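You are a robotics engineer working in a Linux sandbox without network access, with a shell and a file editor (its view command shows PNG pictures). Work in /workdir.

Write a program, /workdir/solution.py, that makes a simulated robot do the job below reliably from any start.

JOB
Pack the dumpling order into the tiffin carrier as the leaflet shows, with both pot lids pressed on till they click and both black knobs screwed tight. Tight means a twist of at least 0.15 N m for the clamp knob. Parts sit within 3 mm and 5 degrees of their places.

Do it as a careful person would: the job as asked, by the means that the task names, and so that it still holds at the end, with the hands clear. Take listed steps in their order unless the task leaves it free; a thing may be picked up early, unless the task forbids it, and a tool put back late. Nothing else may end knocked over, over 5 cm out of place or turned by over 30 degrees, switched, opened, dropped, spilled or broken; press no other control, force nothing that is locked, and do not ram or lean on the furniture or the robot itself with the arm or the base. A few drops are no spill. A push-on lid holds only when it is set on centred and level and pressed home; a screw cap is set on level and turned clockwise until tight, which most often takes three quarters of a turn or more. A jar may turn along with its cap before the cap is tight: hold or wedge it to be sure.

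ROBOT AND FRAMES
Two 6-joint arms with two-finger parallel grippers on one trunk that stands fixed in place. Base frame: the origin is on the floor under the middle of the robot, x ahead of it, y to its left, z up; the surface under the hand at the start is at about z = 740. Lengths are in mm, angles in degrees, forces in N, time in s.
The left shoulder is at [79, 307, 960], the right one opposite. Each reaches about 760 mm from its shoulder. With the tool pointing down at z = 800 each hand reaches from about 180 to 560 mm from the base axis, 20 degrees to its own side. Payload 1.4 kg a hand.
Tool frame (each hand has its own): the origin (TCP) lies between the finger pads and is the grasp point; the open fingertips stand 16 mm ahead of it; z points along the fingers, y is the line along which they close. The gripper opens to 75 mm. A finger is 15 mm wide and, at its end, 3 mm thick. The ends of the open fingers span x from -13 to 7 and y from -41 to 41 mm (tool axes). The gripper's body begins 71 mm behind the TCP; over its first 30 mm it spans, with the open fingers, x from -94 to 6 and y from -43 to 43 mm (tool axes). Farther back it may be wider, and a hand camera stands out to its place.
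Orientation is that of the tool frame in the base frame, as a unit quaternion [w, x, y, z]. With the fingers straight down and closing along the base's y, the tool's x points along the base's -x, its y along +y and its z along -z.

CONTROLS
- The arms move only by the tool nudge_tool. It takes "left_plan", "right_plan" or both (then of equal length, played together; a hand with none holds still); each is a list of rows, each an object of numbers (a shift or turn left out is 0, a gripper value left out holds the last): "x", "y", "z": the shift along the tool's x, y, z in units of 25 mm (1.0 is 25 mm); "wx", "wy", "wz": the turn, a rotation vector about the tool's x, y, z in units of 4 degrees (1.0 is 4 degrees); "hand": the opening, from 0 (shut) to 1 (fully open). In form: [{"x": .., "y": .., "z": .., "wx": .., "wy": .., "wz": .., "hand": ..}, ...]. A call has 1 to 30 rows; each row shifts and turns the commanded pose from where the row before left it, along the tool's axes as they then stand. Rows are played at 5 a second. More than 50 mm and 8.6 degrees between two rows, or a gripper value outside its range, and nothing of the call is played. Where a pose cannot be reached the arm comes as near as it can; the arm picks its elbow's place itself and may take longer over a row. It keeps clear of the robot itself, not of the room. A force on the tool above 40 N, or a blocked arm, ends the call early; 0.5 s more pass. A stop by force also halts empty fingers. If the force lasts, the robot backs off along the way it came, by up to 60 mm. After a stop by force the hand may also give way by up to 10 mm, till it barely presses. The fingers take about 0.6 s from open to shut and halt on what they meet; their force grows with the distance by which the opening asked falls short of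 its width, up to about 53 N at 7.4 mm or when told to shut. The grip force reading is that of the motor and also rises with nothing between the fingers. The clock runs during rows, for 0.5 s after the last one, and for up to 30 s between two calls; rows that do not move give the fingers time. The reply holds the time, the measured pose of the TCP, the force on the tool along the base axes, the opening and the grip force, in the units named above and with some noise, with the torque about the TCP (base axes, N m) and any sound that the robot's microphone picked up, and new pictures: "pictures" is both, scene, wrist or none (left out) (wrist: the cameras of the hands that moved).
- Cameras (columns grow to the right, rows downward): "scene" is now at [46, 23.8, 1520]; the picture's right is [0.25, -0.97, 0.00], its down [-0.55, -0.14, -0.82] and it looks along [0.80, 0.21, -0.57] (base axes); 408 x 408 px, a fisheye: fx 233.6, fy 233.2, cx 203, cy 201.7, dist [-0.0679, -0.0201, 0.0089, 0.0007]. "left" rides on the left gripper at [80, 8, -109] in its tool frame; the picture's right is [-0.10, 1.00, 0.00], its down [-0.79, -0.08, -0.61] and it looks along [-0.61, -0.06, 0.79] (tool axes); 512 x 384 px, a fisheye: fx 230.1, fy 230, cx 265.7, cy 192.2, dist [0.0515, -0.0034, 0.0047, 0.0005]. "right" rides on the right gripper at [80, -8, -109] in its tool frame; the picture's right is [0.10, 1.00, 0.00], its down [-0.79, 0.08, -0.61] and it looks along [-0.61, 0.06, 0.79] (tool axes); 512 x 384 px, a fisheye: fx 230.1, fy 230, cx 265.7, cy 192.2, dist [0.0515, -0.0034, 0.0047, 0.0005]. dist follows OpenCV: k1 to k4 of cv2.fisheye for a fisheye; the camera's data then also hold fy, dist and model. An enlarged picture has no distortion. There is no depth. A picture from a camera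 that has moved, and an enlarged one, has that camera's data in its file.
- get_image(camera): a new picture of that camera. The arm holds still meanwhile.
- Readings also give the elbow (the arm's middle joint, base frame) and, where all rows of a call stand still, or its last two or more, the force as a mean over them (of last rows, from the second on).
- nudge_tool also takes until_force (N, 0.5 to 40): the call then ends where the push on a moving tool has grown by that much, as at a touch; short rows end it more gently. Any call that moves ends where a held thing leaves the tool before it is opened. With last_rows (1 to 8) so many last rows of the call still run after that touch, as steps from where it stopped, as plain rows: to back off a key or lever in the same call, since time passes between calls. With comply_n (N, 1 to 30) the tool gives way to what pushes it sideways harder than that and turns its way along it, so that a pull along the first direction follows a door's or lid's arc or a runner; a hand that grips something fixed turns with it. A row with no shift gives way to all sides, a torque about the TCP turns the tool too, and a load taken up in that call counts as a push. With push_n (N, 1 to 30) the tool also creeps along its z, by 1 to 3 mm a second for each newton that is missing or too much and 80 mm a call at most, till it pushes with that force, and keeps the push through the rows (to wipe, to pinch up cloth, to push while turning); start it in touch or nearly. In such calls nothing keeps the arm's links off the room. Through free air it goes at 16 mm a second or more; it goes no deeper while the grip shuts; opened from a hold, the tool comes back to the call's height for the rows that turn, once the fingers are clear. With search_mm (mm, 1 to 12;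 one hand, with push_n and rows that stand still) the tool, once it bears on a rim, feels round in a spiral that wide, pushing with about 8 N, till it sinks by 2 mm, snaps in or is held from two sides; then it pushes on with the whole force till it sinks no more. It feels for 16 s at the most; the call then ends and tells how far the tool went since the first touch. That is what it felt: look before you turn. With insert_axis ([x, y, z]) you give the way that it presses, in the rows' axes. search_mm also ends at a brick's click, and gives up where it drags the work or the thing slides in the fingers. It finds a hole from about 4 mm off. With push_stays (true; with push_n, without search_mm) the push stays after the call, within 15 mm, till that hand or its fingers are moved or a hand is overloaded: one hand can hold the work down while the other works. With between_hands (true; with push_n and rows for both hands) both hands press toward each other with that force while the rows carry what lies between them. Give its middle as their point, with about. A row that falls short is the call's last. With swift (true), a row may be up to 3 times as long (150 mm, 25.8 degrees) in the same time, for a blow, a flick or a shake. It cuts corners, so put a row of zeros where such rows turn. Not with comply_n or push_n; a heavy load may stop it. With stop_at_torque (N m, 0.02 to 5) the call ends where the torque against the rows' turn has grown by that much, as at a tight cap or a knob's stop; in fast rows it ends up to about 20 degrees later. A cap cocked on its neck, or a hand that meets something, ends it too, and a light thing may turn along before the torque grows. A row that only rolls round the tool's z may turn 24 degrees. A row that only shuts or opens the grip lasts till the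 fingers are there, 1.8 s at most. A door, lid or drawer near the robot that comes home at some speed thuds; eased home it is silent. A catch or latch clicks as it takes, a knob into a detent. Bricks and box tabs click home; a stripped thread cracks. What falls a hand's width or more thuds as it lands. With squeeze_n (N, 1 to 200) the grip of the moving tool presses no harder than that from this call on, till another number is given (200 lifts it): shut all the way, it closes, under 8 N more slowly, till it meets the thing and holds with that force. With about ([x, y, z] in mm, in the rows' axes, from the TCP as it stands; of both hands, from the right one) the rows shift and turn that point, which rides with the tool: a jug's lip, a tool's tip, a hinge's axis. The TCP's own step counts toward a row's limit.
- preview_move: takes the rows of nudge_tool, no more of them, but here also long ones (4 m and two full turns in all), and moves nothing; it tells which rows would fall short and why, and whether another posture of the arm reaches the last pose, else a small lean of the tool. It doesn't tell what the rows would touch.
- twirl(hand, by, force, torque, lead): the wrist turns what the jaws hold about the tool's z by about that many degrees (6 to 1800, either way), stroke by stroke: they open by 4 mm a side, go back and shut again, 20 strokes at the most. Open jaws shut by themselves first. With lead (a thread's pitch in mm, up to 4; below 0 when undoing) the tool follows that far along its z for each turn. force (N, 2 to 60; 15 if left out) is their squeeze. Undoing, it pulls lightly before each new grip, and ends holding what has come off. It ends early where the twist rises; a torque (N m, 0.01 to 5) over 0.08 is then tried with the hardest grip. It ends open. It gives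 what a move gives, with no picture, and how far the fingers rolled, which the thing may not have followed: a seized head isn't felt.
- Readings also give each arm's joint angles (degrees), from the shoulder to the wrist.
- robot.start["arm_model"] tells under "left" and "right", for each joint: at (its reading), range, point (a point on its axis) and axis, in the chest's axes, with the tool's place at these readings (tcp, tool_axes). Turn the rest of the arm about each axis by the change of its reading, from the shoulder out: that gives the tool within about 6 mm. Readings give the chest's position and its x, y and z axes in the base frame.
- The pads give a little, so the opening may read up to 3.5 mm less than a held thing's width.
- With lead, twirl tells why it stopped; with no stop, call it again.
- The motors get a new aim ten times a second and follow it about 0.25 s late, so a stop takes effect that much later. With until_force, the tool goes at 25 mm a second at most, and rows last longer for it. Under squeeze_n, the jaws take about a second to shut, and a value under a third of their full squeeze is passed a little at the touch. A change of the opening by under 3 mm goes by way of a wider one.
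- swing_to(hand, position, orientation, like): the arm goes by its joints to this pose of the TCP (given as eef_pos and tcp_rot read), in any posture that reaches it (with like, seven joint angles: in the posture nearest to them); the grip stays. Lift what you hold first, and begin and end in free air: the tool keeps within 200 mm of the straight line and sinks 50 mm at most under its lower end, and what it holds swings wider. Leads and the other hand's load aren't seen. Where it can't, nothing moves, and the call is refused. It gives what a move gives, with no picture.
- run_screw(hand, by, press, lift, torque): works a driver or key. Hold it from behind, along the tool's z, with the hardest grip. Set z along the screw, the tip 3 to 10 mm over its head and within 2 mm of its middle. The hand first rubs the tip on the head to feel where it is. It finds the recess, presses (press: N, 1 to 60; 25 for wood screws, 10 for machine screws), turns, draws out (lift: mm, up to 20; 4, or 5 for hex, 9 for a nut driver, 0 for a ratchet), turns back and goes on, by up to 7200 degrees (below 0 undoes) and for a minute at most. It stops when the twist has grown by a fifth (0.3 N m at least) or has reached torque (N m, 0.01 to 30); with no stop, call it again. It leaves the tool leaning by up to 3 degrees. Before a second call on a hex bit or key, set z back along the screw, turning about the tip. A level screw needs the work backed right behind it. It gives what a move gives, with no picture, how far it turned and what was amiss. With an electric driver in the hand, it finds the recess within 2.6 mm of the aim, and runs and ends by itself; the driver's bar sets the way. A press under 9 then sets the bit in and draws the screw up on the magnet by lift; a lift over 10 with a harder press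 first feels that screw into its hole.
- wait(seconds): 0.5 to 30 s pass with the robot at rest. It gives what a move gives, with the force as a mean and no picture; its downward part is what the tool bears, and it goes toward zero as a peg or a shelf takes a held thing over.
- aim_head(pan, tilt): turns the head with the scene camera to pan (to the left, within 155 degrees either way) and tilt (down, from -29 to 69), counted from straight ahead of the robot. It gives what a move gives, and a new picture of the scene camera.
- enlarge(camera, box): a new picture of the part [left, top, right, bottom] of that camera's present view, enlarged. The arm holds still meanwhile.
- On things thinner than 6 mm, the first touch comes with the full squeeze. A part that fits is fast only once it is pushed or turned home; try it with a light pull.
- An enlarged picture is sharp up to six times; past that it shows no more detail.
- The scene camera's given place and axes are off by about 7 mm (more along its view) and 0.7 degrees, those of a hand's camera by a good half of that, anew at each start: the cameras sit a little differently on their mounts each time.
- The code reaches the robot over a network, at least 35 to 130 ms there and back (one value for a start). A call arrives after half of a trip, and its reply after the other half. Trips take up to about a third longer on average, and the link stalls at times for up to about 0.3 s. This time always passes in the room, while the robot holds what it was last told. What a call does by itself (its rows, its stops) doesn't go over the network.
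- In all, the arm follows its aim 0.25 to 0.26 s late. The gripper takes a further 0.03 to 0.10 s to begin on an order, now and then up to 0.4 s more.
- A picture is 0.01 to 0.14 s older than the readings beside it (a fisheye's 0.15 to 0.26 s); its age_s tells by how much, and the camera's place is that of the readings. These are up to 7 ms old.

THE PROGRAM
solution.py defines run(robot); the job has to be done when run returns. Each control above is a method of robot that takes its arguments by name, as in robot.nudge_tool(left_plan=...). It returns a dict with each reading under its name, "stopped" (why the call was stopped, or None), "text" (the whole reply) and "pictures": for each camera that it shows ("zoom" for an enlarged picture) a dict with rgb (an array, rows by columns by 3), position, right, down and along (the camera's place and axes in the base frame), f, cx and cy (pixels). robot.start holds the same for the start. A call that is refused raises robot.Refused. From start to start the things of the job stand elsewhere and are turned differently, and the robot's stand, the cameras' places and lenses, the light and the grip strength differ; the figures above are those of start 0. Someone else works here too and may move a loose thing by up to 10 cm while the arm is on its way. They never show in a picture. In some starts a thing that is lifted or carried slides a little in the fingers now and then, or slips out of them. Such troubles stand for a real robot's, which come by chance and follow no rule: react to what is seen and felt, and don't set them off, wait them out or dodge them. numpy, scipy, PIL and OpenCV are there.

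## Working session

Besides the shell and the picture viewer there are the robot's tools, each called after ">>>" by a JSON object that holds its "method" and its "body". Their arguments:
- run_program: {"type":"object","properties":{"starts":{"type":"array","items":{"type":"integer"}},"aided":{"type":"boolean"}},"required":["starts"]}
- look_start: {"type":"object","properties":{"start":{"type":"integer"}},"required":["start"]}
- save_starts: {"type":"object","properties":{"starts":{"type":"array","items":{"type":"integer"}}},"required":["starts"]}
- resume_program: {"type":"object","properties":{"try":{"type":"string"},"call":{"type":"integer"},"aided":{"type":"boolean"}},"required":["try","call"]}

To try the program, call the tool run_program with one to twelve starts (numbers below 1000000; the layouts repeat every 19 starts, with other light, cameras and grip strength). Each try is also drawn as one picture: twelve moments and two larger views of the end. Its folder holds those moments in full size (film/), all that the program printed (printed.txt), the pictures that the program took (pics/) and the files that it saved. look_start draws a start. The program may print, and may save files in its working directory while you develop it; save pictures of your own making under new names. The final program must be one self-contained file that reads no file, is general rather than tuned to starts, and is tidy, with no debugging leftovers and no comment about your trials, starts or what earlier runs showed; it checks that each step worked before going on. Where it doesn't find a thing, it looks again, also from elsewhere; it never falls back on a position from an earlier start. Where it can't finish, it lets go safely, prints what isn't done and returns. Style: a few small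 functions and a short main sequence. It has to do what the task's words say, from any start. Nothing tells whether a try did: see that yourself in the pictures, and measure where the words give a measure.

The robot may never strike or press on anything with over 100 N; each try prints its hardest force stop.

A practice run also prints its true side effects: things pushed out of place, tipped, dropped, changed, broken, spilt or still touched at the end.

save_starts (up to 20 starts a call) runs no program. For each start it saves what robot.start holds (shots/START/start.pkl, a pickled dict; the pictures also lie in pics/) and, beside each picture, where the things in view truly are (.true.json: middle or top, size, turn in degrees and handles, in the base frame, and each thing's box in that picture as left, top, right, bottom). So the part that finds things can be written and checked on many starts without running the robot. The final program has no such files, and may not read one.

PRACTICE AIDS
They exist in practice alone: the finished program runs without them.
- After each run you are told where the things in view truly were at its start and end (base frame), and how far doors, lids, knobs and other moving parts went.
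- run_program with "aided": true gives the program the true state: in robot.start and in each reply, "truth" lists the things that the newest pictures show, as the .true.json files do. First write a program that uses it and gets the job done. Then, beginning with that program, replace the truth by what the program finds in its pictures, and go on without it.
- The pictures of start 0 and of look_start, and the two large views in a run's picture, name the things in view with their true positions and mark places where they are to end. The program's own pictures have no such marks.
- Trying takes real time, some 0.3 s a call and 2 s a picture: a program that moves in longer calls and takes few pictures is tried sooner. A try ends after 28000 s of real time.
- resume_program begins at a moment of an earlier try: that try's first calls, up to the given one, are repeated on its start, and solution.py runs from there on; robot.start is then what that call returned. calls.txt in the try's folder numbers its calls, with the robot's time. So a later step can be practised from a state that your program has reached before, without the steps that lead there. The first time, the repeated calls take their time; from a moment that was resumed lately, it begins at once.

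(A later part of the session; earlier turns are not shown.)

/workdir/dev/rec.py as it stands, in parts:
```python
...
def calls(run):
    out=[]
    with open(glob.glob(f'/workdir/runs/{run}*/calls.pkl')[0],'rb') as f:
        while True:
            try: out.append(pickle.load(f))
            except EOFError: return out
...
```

```bash
cd /workdir/dev; export OMP_NUM_THREADS=1 OPENBLAS_NUM_THREADS=1; cat > lg.py <<'E'
"""log lines between two call numbers, with the true pose (relative to the frame) of things of a name"""
import sys,re,glob,pickle,numpy as np
run=glob.glob(f'/workdir/runs/{sys.argv[1]}*')[0]; a,b=map(int,sys.argv[2:4]); name=sys.argv[4] if len(sys.argv)>4 else None
T={}
with open(run+'/calls.pkl','rb') as f:
    while True:
        try: n,_,k,r,_=pickle.load(f)
        except EOFError: break
        if r.get('truth'): T[n]=r['truth']
def rel(n):
    out={}
    for m in range(n-3,n+1):
        tr=T.get(m,[]); fr=[t for t in tr if 'frame' in t['name']]
        if fr:
            c=np.array(fr[0]['centre']); y=np.radians(fr[0]['yaw']%180); R=np.array([[np.cos(y),np.sin(y)],[-np.sin(y),np.cos(y)]])
            out=[]
            for t in tr:
                p=R@(np.array(t['centre'])-c)[:2]
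                if name in t['name'] and abs(p[0])<110 and abs(p[1])<45: out.append('(%.1f %.1f z%.0f y%.0f%s)'%(*p,t['foot_top_z'][0]-740,(t['yaw']-fr[0]['yaw'])%180,' t%s'%t['tilt'] if t.get('tilt') else ''))
    return ' '.join(out)
cur=0;last=None
for l in open(run+'/log.txt'):
    m=re.search(r'\[(\d+)\]',l)
    if m: cur=int(m.group(1))
    if a<=cur<=b and not l.startswith('   follow_up'):
        l=re.sub(r' LOW .*','',l.rstrip()).replace('_check_held','').replace('reach_for_see','reach').replace('-0.0','0').replace('0.0 ','0 ')
        l=re.sub(r' F \[.*M \[.*?\]','',l) if 'let go' in l else l
        s=rel(cur) if name and l.startswith('[') else ''
        print(l[:175],'T '+s if s and s!=last else ''); last=s or last
E
python3 lg.py 026_start6 226 298 parcel; echo; python3 lg.py 026_start13 360 383 parcel
```

```text
    let go [226] hand [407.2 -29.9 781.6] w 2.6 [-1.4 1.3 9.1] tilt 0.2 
[231] ih2_is_home 0.69 l [-0.9 -1.6 -1.6 0 -0.4 -0.2] | blue tin 0.73 [0.1 0 0.6 0 -0.1 -0.1] T (0.0 -1.0 z7 y0)
-- home blue tin True 
-- lies blue tin [0 0 7.0 0.0] world [447.9 -28.1 747.0 90.1] 
== step 1 parcel -49.5 [231] t=392 
-- pick parcel [494.5 -206.3 740 -2.1] right cost 0 tilt 0 [0 0 23.5] 
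[235] reach 0.80 r [0.8 -0.9 -0.2 0.3 0 0.0] | parcel 0.78 [0.5 0.7 0 0 0 0.3] 
    arrive 1 miss 1.3 
[237] reach 0.79 r [-0.2 0.2 0.2 -0.1 0 0.0] | parcel 0.82 [-0.1 0.2 0 0 0 0] 
    arrive 1 miss 0.7 
[242] pick_up 0.80 r [-0.2 0.1 -0.6 -0.1 0 0] | pads 0.72 [-1.6 0.2 0.2 0 1.7 0.1] 
   width 23.2 
[244] align 0.72 r [-0.1 1.6 -0.2 0 0 0.0] | pads 0.73 [-1.4 0 1.0 0 1.8 0.1] T (0.0 -1.0 z7 y0) (-49.0 -0.0 z65 y91 t6)
    arrive 4 miss 1.1 [-0.5 -0.1 -1.3 -0.3 0.2 -0.1] 
[249] align 0.69 r [0.9 -0.3 -0.5 0 0 -0.1] | pads 0.49 [-1.4 -0.1 0.2 0 1.8 0.1] T (0.0 -1.0 z7 y0) (-49.0 -1.0 z20 y91 t6)
    arrive 3 miss 0.8 
[253] align 0.70 r [0.3 0.2 -0.2 0.1 0 0] | pads 0.55 [-1.3 0 -0.1 0 2.3 0.3] T (0.0 -1.0 z7 y0) (-48.0 -1.0 z20 y91 t6)
    let go [254] hand [447.6 -74.9 773.1] w 23.2 [-50.2 0 2.9] tilt 6.0 
[257] set_in_see 0.70 r [0.2 0 0 -0.1 0.2 -0.1] | parcel 0.72 [-0.4 -0.6 0 0 0 -0.8] T (1.0 -1.0 z7 y0) (-49.0 -1.0 z11 y91)
-- lies parcel [-49.9 -0.6 4.0 -90.8] world [449.1 -76.3 751.0 -0.9] 
== step 2 parcel 49.5 [257] t=442 
-- pick parcel [479.7 257.9 740 168.1] left cost 0.2 tilt 10 [1.9 0 24.5] 
[261] reach 0.56 l [-0.8 1.0 0.6 -0.4 0.1 0] | parcel 0.76 [1.4 0.5 0 0 0 0.5] 
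    arrive 2 miss 1.5 
[264] reach 0.58 l [-0.6 -1.1 0.3 0.1 -0.1 -0.3] | parcel 0.76 [-0.2 0.2 0 0 0 -0.5] 
    arrive 2 miss 1.4 
[270] pick_up 0.56 l [-0.3 -0.1 -0.1 -0.1 0.1 -0.1] | pads 0.77 [-1.7 -0.3 -1.4 0 10.3 -0.3] 
   width 22.6 
[272] align 0.64 l [-0.3 0.8 -0.4 -0.1 -0.5 0.0] | pads 0.72 [-1.7 -0.5 -1.5 0 11.4 -0.2] T (1.0 -1.0 z7 y0) (51.0 2.0 z66 y90 t6) (-49.0 -1.0 z11 y91)
    arrive 3 miss 0.5 
[276] align 0.65 l [1.0 0.2 -0.3 -0.1 -0.3 0] | pads 0.64 [-1.6 -0.5 -1.8 0 11.9 -0.1] T (1.0 -1.0 z7 y0) (50.0 0.0 z22 y90 t6) (-49.0 -1.0 z11 y91)
    arrive 2 miss 0.6 
[279] align 0.68 l [0.3 0.1 0.2 0 -0.1 0.1] | pads 0.74 [-2.0 -0.2 -3.3 0 13.1 0.1] T (1.0 -1.0 z7 y0) (49.0 1.0 z20 y91 t6) (-49.0 -1.0 z11 y91)
    let go [280] hand [446.4 17.6 773.7] w 22.6 [47.6 -1.6 6.0] tilt 5.7 
[283] set_in_see 0.66 l [-0.6 0 0.7 0.1 0.6 -0.1] | parcel 0.68 [-1.6 -2.5 0 0 0 -1.4] T (-1.0 -1.0 z7 y0) (47.0 -1.0 z11 y90) (-51.0 -1.0 z11 y91)
Setback [283] the parcel is off its place ['pack', 'set_in'] 
[298] survey 19 {} 
== step 2 parcel 49.5 [298] t=502 
-- near parcel 
Setback [298] the parcel is out of reach ['pack', 'bring_near'] 

[362] set_in_see 0.63 l [-0.7 0.3 -0.3 0 0 -0.1] | parcel 0.75 [1.3 0.5 0 0 0 0.5] T (-1.0 -1.0 z7 y0) (-49.0 0.9 z11 y90) (-51.0 0.9 z47 y91) (-1.0 1.0 z11 y90) (-1.0 -1.0 z43 y0) (50.0 1.1 z11 y89) (51.0 0.1 z47 y90)
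-- lies parcel [50.8 0.5 4.0 -89.5] world [450.3 50.1 787.0 0.4] 
== step 7 parcel 0 [362] t=600 
-- pick parcel [538.3 472.9 740 37.7] left cost 3.2 tilt 45 [-7.8 0 23.8] 
[364] reach 0.74 l [-2.2 -0.4 1.1 -0.4 0.6 -0.1] | parcel 0.70 [-5.1 -4.1 0 0 0 -1.6] 
    arrive 2 miss 1.3 
[367] reach 0.68 l [-0.3 0.1 -0.3 -0.1 0 0.1] | parcel 0.66 [0.2 0.3 0 0 0 -0.6] 
    arrive 2 miss 0.3 
[373] pick_up 0.70 l [0 -0.5 -0.9 -0.2 -0.1 0.0] | pads 0.53 [-2.3 -1.1 0.6 0 46.6 -0.6] 
   width 21.2 
[375] align 0.60 l [1.3 -0.9 0.2 -0.2 -0.2 -0.1] | pads 0.56 [-2.2 -1.4 0.6 0.1 46.7 -0.7] T (-1.0 -1.0 z7 y0) (-49.0 0.9 z11 y90) (-51.0 0.9 z47 y91) (-1.0 1.0 z11 y90) (-1.0 -1.0 z43 y0) (0.0 1.0 z93 y92 t1) (50.0 1.1 z11 y89) (51.0 0.1 z47 y90)
    arrive 4 miss 1.3 [-1.0 0.9 -0.4 0.1 -0.2 0] 
[380] align 0.55 l [0.6 0.3 0.2 0 -0.5 0.0] | pads 0.00 [0.4 -1.4 3.1 0.1 47.0 -0.7] T (-1.0 -1.0 z7 y0) (-49.0 0.9 z11 y90) (-51.0 0.9 z47 y91) (-1.0 1.0 z11 y90) (-1.0 -1.0 z43 y0) (2.0 -0.0 z56 y92 t1) (50.0 1.1 z11 y89) (51.0 0.1 z47 y90)
Setback [380] the parcel has slipped ['set_in', 'align', 'check_held'] 
[383] withdraw_lay_down 0.61 l [-0.8 0.1 -0.7 -0.1 0.5 0.2] | pads 0.88 [-0.1 -1.1 2.9 0.2 56.7 -0.5] T (-1.0 -1.0 z7 y0) (-49.0 0.9 z11 y90) (-51.0 0.9 z47 y91) (-1.0 1.0 z11 y90) (-1.0 -1.0 z43 y0) (1.0 -0.0 z98 y92 t1) (50.0 1.1 z11 y89) (51.0 0.1 z47 y90)
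Setback [383] no room to set the parcel down ['withdraw', 'lay_down', 'easiest_seat'] 
```

```bash
cd /workdir/dev; python3 lg.py 026_start16 408 555 parcel; python3 lg.py 026_start16 360 382;  python3 lg.py 026_start16 140 152; python3 lg.py 026_start13 29 45
```

```text
[409] reach 0.55 l [-4.6 1.9 1.9 0 0.4 0.3] | parcel 0.73 [-2.7 2.1 0 0 0 0.5] T (-1.0 0.0 z7 y0) (-1.0 -2.0 z11 y89) (-1.0 0.0 z43 y0) (50.0 -0.9 z11 y89) (49.0 -0.9 z47 y89) (-52.0 1.9 z11 y89)
    arrive 1 miss 0.5 
[411] reach 0.57 l [-0.1 -0.2 0.1 0 0 0] | parcel 0.75 [-0.1 0.4 0 0 0 0.1] 
[415] pick_up 0.51 l [-0.4 1.5 -0.5 0.1 0.1 0.1] | pads 0.51 [-0.5 0.4 0.2 0 18.9 0.4] 
   width 24.6 
[418] align 0.66 l [0.5 0.7 0 -0.2 0 -0.1] | pads 0.51 [-0.4 0.5 0.2 0 19.0 0.6] T (-1.0 0.0 z7 y0) (-46.9 4.8 z97 y87 t7) (-1.0 -2.0 z11 y89) (-1.0 0.0 z43 y0) (50.0 -0.9 z11 y89) (49.0 -0.9 z47 y89) (-52.0 1.9 z11 y89)
    arrive 4 miss 0.7 
[423] align 0.65 l [0.9 -0.5 -0.6 0 -0.1 0.2] | pads 0.79 [-0.4 0.2 0.2 0 19.3 0.4] T (-1.0 0.0 z7 y0) (-49.9 3.9 z56 y87 t7) (-1.0 -2.0 z11 y89) (-1.0 0.0 z43 y0) (50.0 -0.9 z11 y89) (49.0 -0.9 z47 y89) (-52.0 1.9 z11 y89)
    arrive 2 miss 0.8 
[426] align 0.69 l [0.1 -0.4 0.6 0.1 0.1 0.1] | pads 0.84 [-0.4 -0.2 0.3 0.1 21.1 0.3] T (-1.0 0.0 z7 y0) (-48.9 4.9 z59 y88 t6) (-1.0 -2.0 z11 y89) (-1.0 0.0 z43 y0) (50.0 -0.9 z11 y89) (49.0 -0.9 z47 y88) (-52.0 1.9 z11 y89)
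    arrive 4 miss 0.9 
[431] align 0.67 l [-0.3 0 -0.4 0 0.1 0] | pads 0.77 [-0.6 -0.7 -0.3 0.2 21.5 0.0] T (-1.0 0.0 z7 y0) (-48.9 5.9 z55 y89 t7) (-1.0 -2.0 z11 y89) (-1.0 0.0 z43 y0) (50.0 -0.9 z11 y89) (49.0 -0.9 z47 y88) (-52.0 1.9 z11 y89)
    arrive 3 miss 0.8 
[435] align 0.67 l [-0.2 -0.2 0.2 0 0 -0.1] | pads 0.80 [-0.6 -0.7 -0.3 0.2 22.9 0.1] T (-1.0 0.0 z7 y0) (-48.9 3.9 z56 y89 t7) (-1.0 -2.0 z11 y89) (-1.0 0.0 z43 y0) (50.0 -0.9 z11 y89) (49.0 -0.9 z47 y88) (-52.0 1.9 z11 y89)
    let go [436] hand [408.2 -46.1 811.1] w 24.6 [48.4 -1.1 3.9] tilt 5.9 
[439] set_in_see 0.69 l [0.1 0.6 -0.7 0 -0.2 0.0] | parcel 0.87 [-1.1 -2.8 0 0 0 0.6] T (-1.0 0.0 z7 y0) (-48.9 3.9 z47 y89) (-1.0 -2.0 z11 y89) (-1.0 -1.0 z43 y0) (50.0 -0.9 z11 y89) (50.0 -0.9 z47 y89) (-52.0 1.9 z11 y89)
Setback [439] the parcel is off its place ['pack', 'set_in'] 
[453] survey 19 {} 
== step 6 parcel 49.5 [453] t=720 
-- pick parcel [411.3 -49.8 787.0 -179.6] left cost 2.3 tilt 38 [6.8 0 24.4] 
[455] reach 0.61 l [1.2 -0.7 0.4 0 0.1 -0.1] | parcel 0.57 [0.6 0.1 0 0 0 0.3] 
    arrive 1 miss 1.3 
[457] reach 0.69 l [0.3 -0.2 0 0.1 0 0.0] | parcel 0.80 [0.3 -1.2 0 0 0 0.0] 
    arrive 2 miss 4.0 [1.6 -2.2 5.2 -0.5 -0.6 0.1] 
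[463] pick_up 0.65 l [-1.7 -0.8 -0.2 0.1 0.1 -0.1] | pads 0.46 [3.7 0.2 1.3 0 42.1 0.0] T (-1.0 -1.0 z7 y0) (-46.9 5.8 z88 y90 t1) (-0.0 -2.0 z11 y90) (0.0 0.0 z43 y0) (50.0 -0.9 z11 y90) (50.0 -0.9 z47 y89) (-52.0 0.9 z11 y90)
   width 24.3 
[465] align 0.67 l [1.5 1.8 0.1 0 0 0.1] | pads 0.44 [1.2 0.2 -1.5 0 42.4 0.1] T (-1.0 -1.0 z7 y0) (-48.1 -5.2 z100 y90 t5) (-0.0 -2.0 z11 y90) (0.0 0.0 z43 y0) (50.0 -0.9 z11 y90) (50.0 -0.9 z47 y89) (-52.0 0.9 z11 y90)
    arrive 4 miss 1.7 [0.7 -0.6 2.4 -0.3 -0.2 0.1] 
[470] align 0.67 l [0.2 0.2 0.5 -0.1 0 -0.1] | pads 0.69 [-0.3 0 -3.1 0.1 41.1 0.1] T (-1.0 -1.0 z7 y0) (-50.1 -4.1 z58 y90 t7) (-0.0 -2.0 z11 y90) (0.0 0.0 z43 y0) (50.0 -0.9 z11 y90) (50.0 -0.9 z47 y89) (-52.0 0.9 z11 y90)
    arrive 1 miss 1.0 
[472] align 0.67 l [0.2 0.1 -0.1 0 0 0] | pads 0.68 [-0.1 0 -3.0 0.1 40.8 0.1] T (-1.0 -1.0 z7 y0) (-50.1 -3.1 z54 y90 t6) (-0.0 -2.0 z11 y90) (0.0 0.0 z43 y0) (50.0 -0.9 z11 y90) (50.0 -0.9 z47 y89) (-52.0 0.9 z11 y90)
    let go [473] hand [408.4 -51.7 809.2] w 24.3 [50.7 -0.9 4.1] tilt 0.2 
[476] set_in_see 0.64 l [0.1 0.2 -0.2 0 -0.1 -0.1] | parcel 0.57 [3.0 1.1 0 0 0 -0.7] T (-1.0 0.0 z7 y0) (-51.0 -0.2 z47 y88) (-1.1 -2.0 z11 y89) (0.0 0.0 z43 y179) (50.0 -0.7 z11 y89) (50.0 -0.7 z47 y88) (-52.0 1.8 z11 y89)
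Setback [476] the parcel is off its place ['pack', 'set_in'] 
[490] survey 19 {} 
== step 6 parcel 49.5 [490] t=765 
-- pick parcel [414.5 -54.4 787.0 179.9] left cost 4.7 tilt 45 [7.8 0 23.8] 
[492] reach 0.66 l [0 -0.9 0.1 0.1 0 0.1] | parcel 0.72 [-0.4 -7.2 0 0 0 -0.3] 
    arrive 1 miss 0.7 
[494] reach 0.65 l [0.1 -0.1 0.2 -0.2 -0.1 0.0] | parcel 0.00 [0 0 0 0 0 0.0] 
Setback [494] the parcel is not where it was ['pick_up', 'reach_for', 'see'] 
[509] survey 19 {} T (-1.0 0.0 z7 y0) (-51.0 -0.2 z47 y88) (-1.1 -2.0 z11 y89) (0.0 1.0 z43 y179) (50.0 -0.7 z11 y89) (50.0 -0.7 z47 y88) (-52.0 1.8 z11 y89)
== step 6 parcel 49.5 [509] t=784 
-- pick parcel [407.2 -54.1 787.0 179.5] left cost 3.8 tilt 38 [6.8 0 24.4] 
[511] reach 0.63 l [-0.4 -0.2 0 0.1 0 -0.1] | parcel 0.81 [0.1 -2.1 0 0 0 2.5] 
    arrive 2 miss 0.6 
[514] reach 0.69 l [0.3 0.1 -0.3 0 -0.1 0] | parcel 0.88 [0.4 0.1 0 0 0 -0.2] 
    arrive 2 miss 2.6 [0.8 -1.1 4.1 -0.1 -0.2 0.3] 
[520] pick_up 0.68 l [-1.0 -0.2 -0.6 0.1 0.1 0.0] | pads 0.65 [-1.9 0.2 5.2 0 39.9 0.2] T (-1.0 0.0 z7 y0) (-52.1 -1.2 z87 y90 t1) (-1.1 -2.0 z11 y89) (-1.0 0.0 z43 y0) (50.0 -0.7 z11 y89) (49.0 -0.7 z47 y88) (-52.0 1.8 z11 y89)
   width 21.8 
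[522] align 0.71 l [-1.3 -1.1 0.2 0 0.1 -0.2] | pads 0.61 [-2.2 0.2 4.9 0.1 40.7 0.4] T (-1.0 0.0 z7 y0) (-52.2 -5.2 z94 y89 t2) (-1.1 -2.0 z11 y89) (-1.0 0.0 z43 y0) (50.0 -0.7 z11 y89) (49.0 -0.7 z47 y88) (-52.0 1.8 z11 y89)
    arrive 2 miss 0.7 
[525] align 0.66 l [0.8 0.1 0.6 -0.2 -0.1 -0.1] | pads 0.42 [-1.9 0.1 5.3 0.1 41.4 0.5] T (-1.0 0.0 z7 y0) (-51.3 -7.2 z47 y90 t29) (-1.1 -2.0 z11 y89) (-1.0 0.0 z43 y0) (50.0 -0.7 z11 y89) (49.0 -0.7 z47 y88) (-52.0 1.8 z11 y89)
    arrive 1 miss 0.8 
[527] align 0.67 l [-0.3 0.2 0.2 0 0.1 0.0] | pads 0.59 [-1.9 0.2 5.3 0.1 41.8 0.4] T (-1.0 0.0 z7 y0) (-49.2 -5.3 z47 y90 t29) (-1.1 -2.0 z11 y89) (-1.0 0.0 z43 y0) (50.0 -0.7 z11 y89) (49.0 -0.7 z47 y88) (-52.0 1.8 z11 y89)
    arrive 4 miss 1.2 [0.8 -0.7 0.3 0 0 -0.2] 
[532] align 0.68 l [-0.4 -0.4 0 0.1 0 0.1] | pads 0.53 [-2.0 0.2 5.2 0 42.0 0.3] T (-1.0 0.0 z7 y0) (-51.3 -7.2 z47 y90 t30) (-1.1 -2.0 z11 y89) (-1.0 0.0 z43 y0) (50.0 -0.7 z11 y89) (49.0 -0.7 z47 y88) (-52.0 1.8 z11 y89)
    let go [533] hand [403.3 -53.4 822.8] w 21.8 [51.0 1.8 13.0] tilt 0.7 
[536] set_in_see 0.67 l [2.0 1.4 -0.6 0 -0.1 0.3] | parcel 0.87 [1.4 -3.9 0 0 0 0] T (-1.0 0.0 z7 y0) (-51.2 -4.2 z47 y94) (-1.1 -2.0 z11 y89) (-1.0 0.0 z43 y0) (50.0 -0.7 z11 y89) (49.0 -0.7 z47 y88) (-52.0 1.8 z11 y89)
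Setback [536] the parcel is off its place ['pack', 'set_in'] 
[550] survey 19 {} 
== step 6 parcel 49.5 [550] t=834 
-- pick parcel [410.3 -53.4 787.0 -179.3] left cost 3.2 tilt 45 [7.8 0 23.8] 
[552] reach 0.68 l [-0.3 -0.9 0.2 0 0 -0.2] | parcel 0.79 [-0.2 0.8 0 0 0 0.1] 
    arrive 2 miss 0.8 
[555] reach 0.67 l [0.6 0.3 0.1 0 0.1 0.1] | parcel 0.00 [0 0 0 0 0 0.0] 
Setback [555] the parcel is not where it was ['pick_up', 'reach_for', 'see'] 
[361] ih2_is_home 0.76 r [-1.6 2.2 -1.9 0.1 -0.3 0.1] | yellow tin 0.87 [1.1 0.1 -0.2 0.5 0.3 0.2] 
-- home yellow tin True 
-- lies yellow tin [0 0 43.0 180.0] world [414.0 -1.6 783.0 -90.2] 
== step 5 parcel -49.5 [361] t=591 
-- pick parcel [428.4 430.9 740 -89.4] left cost 1.4 tilt 30 [5.5 0 24.9] 
[366] reach 0.32 l [0.1 -1.5 -0.9 0 0.1 -0.1] | parcel 0.00 [-7.0 -100.2 0 0 0 -179.6] 
Setback [366] the parcel is not where it was ['pick_up', 'reach_for', 'see'] 
[380] survey 19 {} 
== step 5 parcel -49.5 [380] t=616 
-- pick parcel [421.0 331.9 740 91.2] left cost 0.2 tilt 10 [-1.9 0 24.5] 
[141] reach 0.73 l [0.4 0.5 0.7 0 0.5 -0.2] | frame 0.84 [-0.6 -1.1 0 0 0 0.0] 
    arrive 1 miss 0.6 
[143] reach 0.73 l [0.4 0.8 0.1 0.1 -0.1 0.1] | frame 0.85 [0.2 -0.3 0 0 0 0.1] 
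[146] reach 0.72 r [0.1 -2.6 -0.9 -0.2 0.1 -0.2] | frame 0.85 [-0.6 0 0 0 0 0.0] 
    arrive 2 miss 0.3 
[149] reach 0.72 r [-0.7 0.5 1.5 -0.1 0.3 0] | frame 0.84 [-0.6 0.2 0 0 0 -0.2] 
    arrive 2 miss 4.1 [1.8 0.7 6.6 0.4 -0.8 0.0] 
Setback [152] the hand can't get to the frame ['fetch_frame', 'draw_frame', 'reach_for'] 
[29] attempt_get_ready 0.85 r [-0.7 -0.6 -0.2 0 -0.3 -0.2] 
-- pick parcel [503.4 84.4 740 8.9] left cost 0.6 tilt 20 [-3.8 0 24.9] 
[33] reach 0.62 l [-1.3 3.0 -0.5 0.3 0 -0.2] | parcel 0.23 [10.3 -2.5 0 0 0 -1.2] 
Setback [33] the parcel is not where it was ['pick_up', 'reach_for', 'see'] 
```

```bash
cd /workdir; ls; wc -l src/*; ls runs | tail -20; ls dev
```

```text
dev
pics
runs
shots
solution.py
src
src_bak1
src_bak2
src_bak3
start0
   76 src/a_geometry.py
  251 src/b_shapes.py
  159 src/c_vision.py
  152 src/d_survey.py
  234 src/e_arm.py
  141 src/f_world.py
  295 src/g_plan.py
  339 src/h_moves.py
  157 src/i_main.py
 1804 total
019_start2
020_start13
021_start10
021_start13
021_start2
021_start7
022_start7
023_start7
024_start13
024_start16
024_start18
024_start6
025_start0
025_start13
025_start16
025_start6
026_start0
026_start13
026_start16
026_start6
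__pycache__
b1.py
ba.py
ba2.py
base.py
c1.py
c2.npy
c2.py
cm.py
cmp.py
d1.py
dims.json
ed.py
errs.pkl
exp.py
fing.py
g1.py
h1.py
js.py
kin0.py
lg.py
load.py
m2.py
maps.py
mock.py
p1.out
p1.py
q1.py
q2.py
q3.py
r1.py
rec.py
rect.py
t1.py
t10.py
t2.py
t3.py
t4.py
t5.py
t6.py
t7.py
t8.py
t9.py
v1.py
view.py
worlds.pkl
xp.py
```

```bash
cd /workdir; cat src/a_geometry.py src/b_shapes.py
```

```text
"""Packs the dumpling order into the tiffin carrier, in the leaflet's order."""
import collections
import contextlib
import functools
import itertools

import cv2
import numpy as np
from numpy.linalg import inv, norm
from scipy import ndimage
from scipy.linalg import block_diag
from scipy.spatial import ConvexHull
from scipy.spatial.transform import Rotation

# ---------------------------------------------------------------- geometry (mm, degrees)

TABLE = 740.0
UP = np.array([0.0, 0.0, 1.0])
DOWN = np.diag([-1.0, 1.0, -1.0])       # tool axes with the fingers straight down


def rot(*vector):
    """The turn by a rotation vector: three numbers, or an array of any number of vectors."""
    v = np.array(vector if len(vector) == 3 else vector[0], float)
    return Rotation.from_rotvec(v.reshape(-1, 3), degrees=True).as_matrix().reshape(v.shape + (3,))


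def rotvec(R):
    return Rotation.from_matrix(R[:3, :3]).as_rotvec(degrees=True)


def pose(p=(0, 0, 0), R=np.eye(3)):
    T = np.zeros(np.broadcast_shapes(np.shape(p)[:-1], R.shape[:-2]) + (4, 4))
    T[..., :3, :3], T[..., :3, 3], T[..., 3, 3] = R, p, 1
    return T


def flat(x, y, z, yaw=0.0):
    return pose((x, y, z), rot(0, 0, yaw))


def apply(T, points):
    return np.asarray(points) @ T[..., :3, :3].swapaxes(-1, -2) + (T[..., None, :3, 3] if T.ndim > 2 else T[:3, 3])


def shifted(T, shift, turn=(0, 0, 0)):
    """T shifted along, and turned on the spot about, the base axes."""
    return pose(T[..., :3, 3] + shift, rot(turn) @ T[..., :3, :3])


def backed(T, distance):
    """A tool pose drawn back along the fingers."""
    return T @ pose(-np.multiply.outer(distance, UP))


def gap(A, B):
    """The shift and turn (base axes) that take pose A to pose B."""
    return np.r_[B[:3, 3] - A[:3, 3], rotvec(B[:3, :3] @ A[:3, :3].T)]


def unit(v):
    return v / (norm(v, axis=-1, keepdims=True) + 1e-12)


def wrap(angle, period=360):
    return (angle + period / 2) % period - period / 2


def yaw_of(T):
    return np.degrees(np.arctan2(T[1, 0], T[0, 0]))


def tilt_of(T):
    return np.degrees(np.arccos(np.clip(T[..., 2, 2], -1, 1)))


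# ---------------------------------------------------------------- the shapes of the parts

# How an edge shows: its inner side has a hue (centre, half width, least saturation) or a brightness.
HUES = {"red": (0, 13, .35), "sauce": (20, 11, .4), "wood": (25, 10, .35), "yellow": (47, 11, .35),
        "leaf": (82, 22, .3), "green": (134, 20, .3), "blue": (207, 14, .3), "navy": (224, 14, .4),
        "cream": (42, 22, .1)}
LOOKS = list(HUES) + ["light", "dark", "any"]


def outline(length, width, radius, z, x=0.0, steps=9):
    """Points round a level rectangle with rounded corners, anticlockwise."""
    points = []
    for k, (sx, sy) in enumerate([(1, 1), (-1, 1), (-1, -1), (1, -1)]):
        a = np.radians(90 * k + np.linspace(0, 90, steps))
        points.append(np.c_[x + sx * (length / 2 - radius) + radius * np.cos(a),
                            sy * (width / 2 - radius) + radius * np.sin(a), np.full(steps, z)])
    return np.vstack(points)


def circle(diameter, z, x=0.0):
    a = np.radians(np.arange(0, 360, 10))
    return np.c_[x + diameter / 2 * np.cos(a), diameter / 2 * np.sin(a), np.full(len(a), z)]


def turned(*profile, x=0.0):
    return np.vstack([circle(diameter, z, x) for diameter, z in profile])


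def box(xs, ys, zs):
    return np.array(list(itertools.product(xs, ys, zs)), float)


class Shape:
    """Convex blocks (for hiding and clearance) and sampled edges (for matching with pictures)."""

    def __init__(self, period=180):
        self.period = period            # turn after which it looks the same; 0 for a round thing
        self.blocks, self.corners = [], np.zeros((0, 3))
        self.edges = np.zeros((0, 15))  # point, tangent, two normals, tube radius, is a ring, look

    def _edge(self, a, b, n1, n2, radius, ring, look):
        count = max(1, round(norm(b - a) / 2.5))
        rest = np.r_[unit(b - a), n1, n2, radius, ring, LOOKS.index(look)]
        return [np.r_[a + (b - a) * (k + .5) / count, rest] for k in range(count)]

    def block(self, points):
        planes = np.unique(ConvexHull(points).equations.round(4), axis=0)
        middle = (points.min(0) + points.max(0)) / 2
        self.blocks.append((points, planes, middle, norm(points - middle, axis=1).max()))
        self.corners = np.vstack([self.corners, points])
        self.size = norm(self.corners, axis=1).max()
        self.big = self.size > 50
        return self

    @functools.lru_cache(None)
    def cloud(self, spacing):
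        """Points all over the blocks' faces."""
        points = []
        for block, *_ in self.blocks:
            for corners in block[ConvexHull(block).simplices]:
                n = int(norm(corners - np.roll(corners, 1, 0), axis=1).max() / spacing) + 1
                points.append(np.array([(i, j, n - i - j) for i in range(n + 1) for j in range(n + 1 - i)]) @ corners / n)
        points = np.vstack([self.corners] + points)
        return points[np.unique((points / spacing).round(), axis=0, return_index=True)[1]]

    def contour(self, points, look, where=lambda point: True):
        """The silhouette of the points' convex hull, from wherever it is seen."""
        hull, rows = ConvexHull(points), []
        for face, neighbours in enumerate(hull.neighbors):
            for k, other in enumerate(neighbours):
                n1, n2 = hull.equations[face, :3], hull.equations[other, :3]
                if other > face and n1 @ n2 < .9999:
                    rows += self._edge(*points[np.delete(hull.simplices[face], k)], n1, n2, 0, 0, look)
        self.edges = np.vstack([self.edges] + [row for row in rows if where(row)])
        return self

    def body(self, points, look):
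        return self.block(points).contour(points, look)

    def ring(self, points, look, side=1, radius=0.0):
        """A level loop seen from above; what has the look lies inside it (side 1) or outside (-1)."""
        rows = []
        for a, b in zip(points, np.roll(points, -1, 0)):
            rows += self._edge(a, b, UP, side * np.cross(unit(b - a), UP), radius, 1, look)
        self.edges = np.vstack([self.edges] + rows)
        return self


ROD, ROD_TOP = 96.0, 151.0              # from the middle to a rod or an eye; a rod's height
PLATE, TIN_HEIGHT, TIN_FLOOR, EYE_TOP, RIDGE, STRAP = 7.0, 36.0, 4.0, 27.6, 14.0, 3.0
LID_SEAT, THREAD_TOP, KNOB_SEAT = 20.0, 138.5, 132.0     # a lid over its tin's foot; a knob loose and tight
BAYS, RINGS = (-49.5, 49.5, 0.0), (-55.0, 55.0)


def with_eyes(shape, diameter, low, high):
    for x in (-ROD, ROD):
        shape.block(turned((diameter, low), (diameter, high), x=x)[::3]).ring(circle(6.8, high, x), "light", -1)
        shape.contour(turned((diameter, max(low, high - 2.5)), (diameter, high), x=x), "light",
                      where=lambda p: abs(p[0]) > 91)
    return shape


def tin_shape(colour):
    shape = Shape().block(box((-80, 80), (-37, 37), (0, TIN_FLOOR)))
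    outer, inner = outline(170, 84, 16, 0, steps=3), outline(165, 79, 13.5, 0, steps=3)
    for k in range(len(outer)):
        foot = np.vstack([outer[[k - 1, k]], inner[[k - 1, k]]])
        shape.block(np.vstack([foot, foot + TIN_HEIGHT * UP]))
    shape.contour(np.vstack([outline(167.3, 81.1, 15, z) for z in (0, 34.6)]), colour, where=lambda p: p[2] < 30)
    rim = outline(167.7, 81.6, 14.8, 34.6)
    shape.ring(rim, colour, 1, -1.4).ring(rim, "dark", 1, 1.4)
    return with_eyes(shape, 18.6, EYE_TOP - 3, EYE_TOP)


def frame_shape():
    shape = Shape().block(np.vstack([outline(212, 80.5, 31, z, steps=4) for z in (0, PLATE)]))
    shape.ring(outline(212, 80.5, 31, 4), "light")
    for x in (-ROD, ROD):
        rod = turned((5.8, PLATE), (5.8, ROD_TOP - 2.5), (4, ROD_TOP - .3), x=x)
        shape.block(rod[::3]).contour(rod, "any")
    return shape


def cover_shape():
    shape = Shape().block(np.vstack([outline(170, 84, 16, z, steps=3) for z in (0, 2.5)]))
    shape.block(box((-75, 75), (-11.5, 11.5), (2.5, RIDGE))).ring(outline(166.3, 80.4, 14.6, 2.7), "light")
    shape.contour(np.vstack([outline(170.5, 85, 16.5, z) for z in (.5, 3)]), "dark")
    return with_eyes(shape, 18.3, 0, 2.5)


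def handle_shape():
    shape = Shape().block(box((-88, 88), (-9.3, 9.3), (0, STRAP))).block(box((-51, 51), (-2.5, 2.5), (STRAP, 37)))
    shape.contour(box((-86, 86), (-9.3, 9.3), (2.5, STRAP)), "light", where=lambda p: abs(p[0]) < 85)
    shape.body(turned((14.4, -34), (14.4, 34))[:, ::-1] + (0, 0, 34.7), "wood")
    return with_eyes(shape, 20.7, 0, STRAP)


def parcel_shape(width=27.7):
    """A parcel, squeezed to this width."""
    layers = [(64, 22, 3, 0), (67.4, 27, 3, 4), (67, 27.7, 3, 8), (62, 26.5, 3, 12), (51, 20.6, 3, 14.5)]
    coarse, fine = (np.vstack([outline(*layer, steps=steps) for layer in layers]) * (1, width / 27.7, 1) for steps in (2, 3))
    string = outline(3.4, 16, 0, 16, steps=1)
    return Shape().block(coarse).contour(fine, "leaf").ring(string, "light")


def round_shape(look, *profile, sunk=0.0):
    """A turned part; sunk lowers its block's top below a ring that is seen there."""
    points = turned(*profile)
    shape = Shape(0).contour(points, look)
    return shape.block(np.minimum(points, (99, 99, profile[-1][1] - sunk))[::3])


SHAPES = {
    "frame": frame_shape(), "blue tin": tin_shape("blue"), "yellow tin": tin_shape("yellow"),
    "red tin": tin_shape("red"), "cover": cover_shape(), "handle": handle_shape(), "parcel": parcel_shape(),
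    "pot": round_shape("any", (33.3, 0), (38.2, 9), (38.2, 22), sunk=1).ring(circle(33.8, 21.6), "sauce"),
    "dish": round_shape("navy", (25.5, 0), (35, 10), (35, 20), sunk=2.5).ring(circle(30.2, 18.2), "red"),
    "lid": round_shape("green", (44.7, 0), (45, 9), (44, 10)),
    "knob": round_shape("dark", (18.7, 0), (25.7, 6), (25.7, 14)),
}


@functools.lru_cache(None)
def hand_shape(width):
    """The gripper in its tool frame, opened to this width."""
    shape = Shape().block(box((-94, 6), (-43, 43), (-101, -71))).block(box((-76, -12), (-32, 32), (-195, -101)))
    tip, knee, root = box((-7, 7), (0, 3), [16]), box((-22, 8), (0, 7), [-12]), box((-70, 8), (0, 26), [-71])
    for side, piece in itertools.product((-1, 1), (np.vstack([tip, knee]), np.vstack([knee, root]))):
        shape.block((piece + (0, width / 2, 0)) * (1, side, 1))
    return shape


CAMERA_SHAPE = Shape().block(box((62, 98), (-25, 25), (-130, -94))).block(box((-12, 62), (-17, 17), (-132, -102)))
FOREARM_SHAPE, WRIST_SHAPE = (Shape().block(box(xs, (-32, 32), zs))
                              for xs, zs in (((-30, 275), (20, 92)), ((-30, 104), (-35, 45))))


def fingertips_shape(width):
    """The outline of the two fingertips as their camera sees it."""
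    tip = np.vstack([box((-2.7, 7.9), (-1, 1.6), [11.6]), box((-20.6, 8), [-.7], [-8]), box((-8, 8), [5.1], [-8])])
    shape = Shape().block(box((-40, 40), (-40, 40), (0, 1)))
    for side in (-1, 1):
        shape.contour((tip + (0, width / 2, 0)) * (1, side, 1), "dark", where=lambda p: p[2] > -7)
    return shape


class Thing:
    """A part, hand or camera, with its pose relative to what carries it (None: the room)."""
    margin = 0.7                        # how far round it edges count as hidden

    def __init__(self, kind, T, parent=None):
        self.kind, self.shape, self.parent, self.local = kind, SHAPES.get(kind), None, T
        self.attach(parent)

    @property
    def T(self):
        return self.parent.T @ self.local if self.parent else self.local

    @T.setter
    def T(self, T):
        T = inv(self.parent.T) @ T if self.parent else T
        self.local = pose(T[:3, 3], rot(rotvec(T)))

    @property
    def at(self):
        return self.T[:3, 3]

    def attach(self, parent):
        T = self.T
        self.parent = parent
        self.T = T

    @contextlib.contextmanager
    def supposed(self, T):
        """Has it at T for the time being."""
        local, self.T = self.local, T
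        try:
            yield
        finally:
            self.local = local

    def rides_on(self, other):
        return self is other or bool(self.parent and self.parent.rides_on(other))

    def may_hide(self, other, eye):
        sights = np.array([self.at, other.at]) - eye
        ranges = norm(sights, axis=1)
        sizes = np.array([self.shape.size, other.shape.size]) / ranges
        return sizes.max() >= 1 or np.arccos(min(sights[0] @ sights[1] / ranges.prod(), 1)) < np.arcsin(sizes).sum()

    def hides(self, points, eye, margin=-0.8):
        """Which of the points it hides from the eye."""
        back = inv(self.T)
        points, eye = apply(back, points), apply(back, eye)
        rays, hidden = eye - points, np.zeros(len(points), bool)
        for _, planes, middle, radius in self.shape.blocks:
            t = np.clip(((middle - points) * rays).sum(1) / (rays * rays).sum(1), 0, 1)
            near = np.flatnonzero(norm(points + t[:, None] * rays - middle, axis=1) < radius + margin + 1)
            if len(near):
                out = points[near] @ planes[:, :3].T + planes[:, 3] - margin
                rate = rays[near] @ planes[:, :3].T + 1e-12
                enter = np.where(rate < 0, -out / rate, 0).max(1)
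                hidden[near] |= enter < np.where(rate > 0, -out / rate, 1).min(1)
        return hidden

    def distance(self, points):
        """About how far each point lies outside it."""
        points = apply(inv(self.T), points)
        return np.min([(points @ planes[:, :3].T + planes[:, 3]).max(1) for _, planes, _, _ in self.shape.blocks], 0)
```

```bash
cd /workdir; cat src/c_vision.py
```

```text
# ---------------------------------------------------------------- matching shapes with pictures

SWELL = 0.3     # how much bigger or smaller than its shape a thing may look, all round


def camera_pose(picture):
    return pose(picture["position"], Rotation.from_matrix(
        np.c_[picture["right"], picture["down"], picture["along"]]).as_matrix())


def has_hue(hsv, look):
    """0 to 1: how well colours agree with a hue of HUES."""
    centre, width, saturation = HUES[look]
    return np.clip(1.5 - abs(wrap(hsv[..., 0] - centre)) / width, 0, 1) * np.clip(
        (hsv[..., 1] / saturation - .7) / .6, 0, 1)


class View:
    """A picture, white-balanced and scaled to its grey, and the camera that took it."""

    def __init__(self, picture, camera):
        self.camera, self.dist = camera, picture.get("dist")
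        self.f = np.array([picture["f"], picture.get("fy", picture["f"])])
        self.centre = np.array([picture["cx"], picture["cy"]])
        rgb = cv2.GaussianBlur(picture["rgb"].astype(np.float32), (0, 0), .7)
        some = rgb[::4, ::4].reshape(-1, 3)
        greys = some[(np.ptp(some, axis=1) < .2 * some.max(1)) & (some.max(1) > 70)]
        self.grey = np.float32(np.median(greys, 0) if len(greys) > 200 else 120)
        self.rgb = rgb / self.grey
        self.size = np.array(rgb.shape[1::-1])

    def pixels(self, points):
        x, y, z = np.moveaxis(apply(inv(self.camera.T), points), -1, 0)
        scale = 1 / np.maximum(z, 1e-3)
        if self.dist is not None:
            r = np.hypot(x, y) + 1e-9
            t = np.arctan2(r, z)
            scale = t * np.polyval([*self.dist[::-1], 1], t * t) / r
        return np.stack([x * scale, y * scale], -1) * self.f + self.centre

    def shows(self, points, border=4):
        uv = self.pixels(points)
        ahead = unit(apply(inv(self.camera.T), points))[..., 2] > .5
        return ahead & (uv > border).all(-1) & (uv < self.size - border).all(-1)

    def colours(self, uv):
        uv = uv.astype(np.float32)
        return cv2.remap(self.rgb, uv[..., 0], uv[..., 1], cv2.INTER_LINEAR, borderMode=cv2.BORDER_REPLICATE)

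    def edges(self, thing, others):
        """The thing's visible edge samples: points and outward normals (in its own frame), and looks."""
        e, eye = thing.shape.edges, apply(inv(thing.T), self.camera.at)
        sight = unit(eye - e[:, :3])
        facing1, facing2 = (sight * e[:, 6:9]).sum(1), (sight * e[:, 9:12]).sum(1)
        keep = np.where(e[:, 13] > 0, facing1 > .15, facing1 * facing2 < 0)
        e, sight = e[keep], sight[keep]
        normals = unit(np.cross(e[:, 3:6], sight))
        normals *= np.sign((normals * (e[:, 9:12] + e[:, 6:9] * (1 - e[:, 13:14]))).sum(1))[:, None]
        points = e[:, :3] + e[:, 12:13] * normals
        world = apply(thing.T, points)
        keep = self.shows(world)
        for other in others:
            if keep.any() and other.may_hide(thing, self.camera.at):
                keep[keep] = ~other.hides(world[keep], self.camera.at, -1.2 if other is thing else other.margin)
        return points[keep], normals[keep], e[keep, 14].astype(int)

    def match(self, points, normals, looks, reach):
        """Seeks each edge within reach (mm) along its normal: its offset in mm, its clarity, and px per mm."""
        uv = self.pixels(points)
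        along = np.cross(normals, unit(points - self.camera.at))
        tangent, step = unit(self.pixels(points + along) - uv), self.pixels(points + normals) - uv
        across = tangent[:, ::-1] * (1, -1)
        scale = (step * across).sum(1)
        across, scale = across * np.sign(scale)[:, None], abs(scale)
        reach = np.clip(reach * scale, 1.5, 60)
        half = int(reach.max()) + 4
        offsets = np.arange(-half, half + 1.0)
        line = uv[:, None] + offsets[None, :, None] * across[:, None]
        rgb = sum(self.colours(line + k * tangent[:, None]) for k in (-1.2, 0, 1.2)) / 3
        fall = (rgb[:, 1:-3] - rgb[:, 3:-1]) / (.25 + 1.25 * rgb[:, 2:-2].max(-1, keepdims=True))
        score, hsv = norm(fall, axis=-1) / 1.73, cv2.cvtColor(rgb, cv2.COLOR_RGB2HSV)
        for index in np.unique(looks):
            rows, look = looks == index, LOOKS[index]
            if look in HUES:
                hue = has_hue(hsv[rows], look)
                score[rows] *= 2 * np.clip(hue[:, :-4] - hue[:, 4:], 0, .5)
            elif look != "any":
                brighter = hsv[rows, 1:-3, 2] > hsv[rows, 3:-1, 2]
                score[rows] *= brighter == (look == "light")
        offsets = offsets[2:-2]
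        peaks = (score[:, 1:-1] >= score[:, :-2]) & (score[:, 1:-1] > score[:, 2:])
        near = np.exp(-(offsets[1:-1] / reach[:, None]) ** 2) * (abs(offsets[1:-1]) <= reach[:, None])
        rated = np.sqrt(np.minimum(score[:, 1:-1], .25)) * peaks * near
        rows, best = np.arange(len(uv)), rated.argmax(1) + 1
        a, b, c = score[rows, best - 1], score[rows, best], score[rows, best + 1]
        offset = offsets[best] + np.clip((a - c) / np.minimum(2 * (a - 2 * b + c), -1e-9), -.5, .5)
        return offset / scale, np.clip(b / .03 - .7, 0, 1) * (rated.max(1) > 0), scale


def compare(edges, nodes, reach):
    """A row for each edge sample: its offset, clarity and noise, and how each node's motion would move it."""
    rows = {}
    for view, thing, points, normals, looks in edges:
        points, normals = apply(thing.T, points), normals @ thing.T[:3, :3].T
        offset, clarity, scale = view.match(points, normals, looks, reach)
        slopes = np.zeros((len(points), len(nodes), 6))
        for k, node in enumerate(nodes):
            if sign := thing.rides_on(node) - view.camera.rides_on(node):
                axes = sign * node.T[:3, :3]
                slopes[:, k] = np.c_[normals @ axes, np.radians(np.cross(points - node.at, normals)) @ axes]
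        rows.setdefault(thing, []).append(
            np.c_[offset, clarity, np.hypot(.35 / scale, .2), slopes.reshape(len(points), -1)])
    return {thing: np.vstack(parts) for thing, parts in rows.items()}


def fit(views, things, others, free, reach=6.0):
    """Moves the free things, hands and cameras till the things' edges agree with the views.

    free maps each to how far it may be off along and about its own x, y and z. others may hide edges.
    Returns for each thing the share of its visible edges that were found, and their number.
    """
    nodes = list(free)
    prior = np.concatenate([1 / np.maximum(free[node], 1e-3) ** 2 for node in nodes] or [[]])
    moved, drift = np.zeros(len(prior)), np.inf
    for _ in range(14):
        if drift > 2:
            edges = [(view, thing, *view.edges(thing, others)) for view in views for thing in things
                     if view.shows(apply(thing.T, thing.shape.corners[::7]), -30).any()]
            edges, drift = [entry for entry in edges if len(entry[2]) > 2], 0
        rows = compare(edges, nodes, reach)
        if not rows or not nodes:
            break
        table = np.vstack(list(rows.values()))
        offset, clarity, noise = table[:, :3].T
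        J = np.c_[table[:, 3:], block_diag(*(np.ones((len(r), 1)) for r in rows.values()))]
        stiffness = np.diag(np.r_[prior, [SWELL ** -2] * len(rows)])
        pull, step = np.r_[prior * moved, [0] * len(rows)], np.zeros(J.shape[1])
        for spread in reach * np.array([.7, .5, .35, .25, .2]):
            weight = .2 * clarity / noise ** 2 / (1 + ((offset - J @ step) / np.hypot(noise, spread)) ** 2) ** 2
            step = np.linalg.solve(J.T * weight @ J + stiffness, J.T @ (weight * offset) - pull)
        step = step[:len(prior)]
        for node, (shift, turn) in zip(nodes, step.reshape(-1, 2, 3)):
            node.local = node.local @ pose(shift, rot(turn))
        travel = np.percentile(abs(table[:, 3:] @ step), 95)
        moved, drift = moved + step, drift + travel
        if travel < .15 * reach:
            if reach <= 1.2:
                break
            reach = max(reach * .45, 1.2)
    found = {thing: (r[:, 1] * (abs(r[:, 0]) < 2 * r[:, 2] + .2)) for thing, r in rows.items()}
    return {thing: (found[thing].mean(), len(found[thing])) if thing in found else (0, 0) for thing in things}


def agreement(shares):
    """The share of all edges that were found; each thing counts by the root of its number of edges."""
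    share, seen = np.array(list(shares.values()) or [(0, 0)]).T
    return share @ np.sqrt(seen) / max(np.sqrt(seen).sum(), 1)
```

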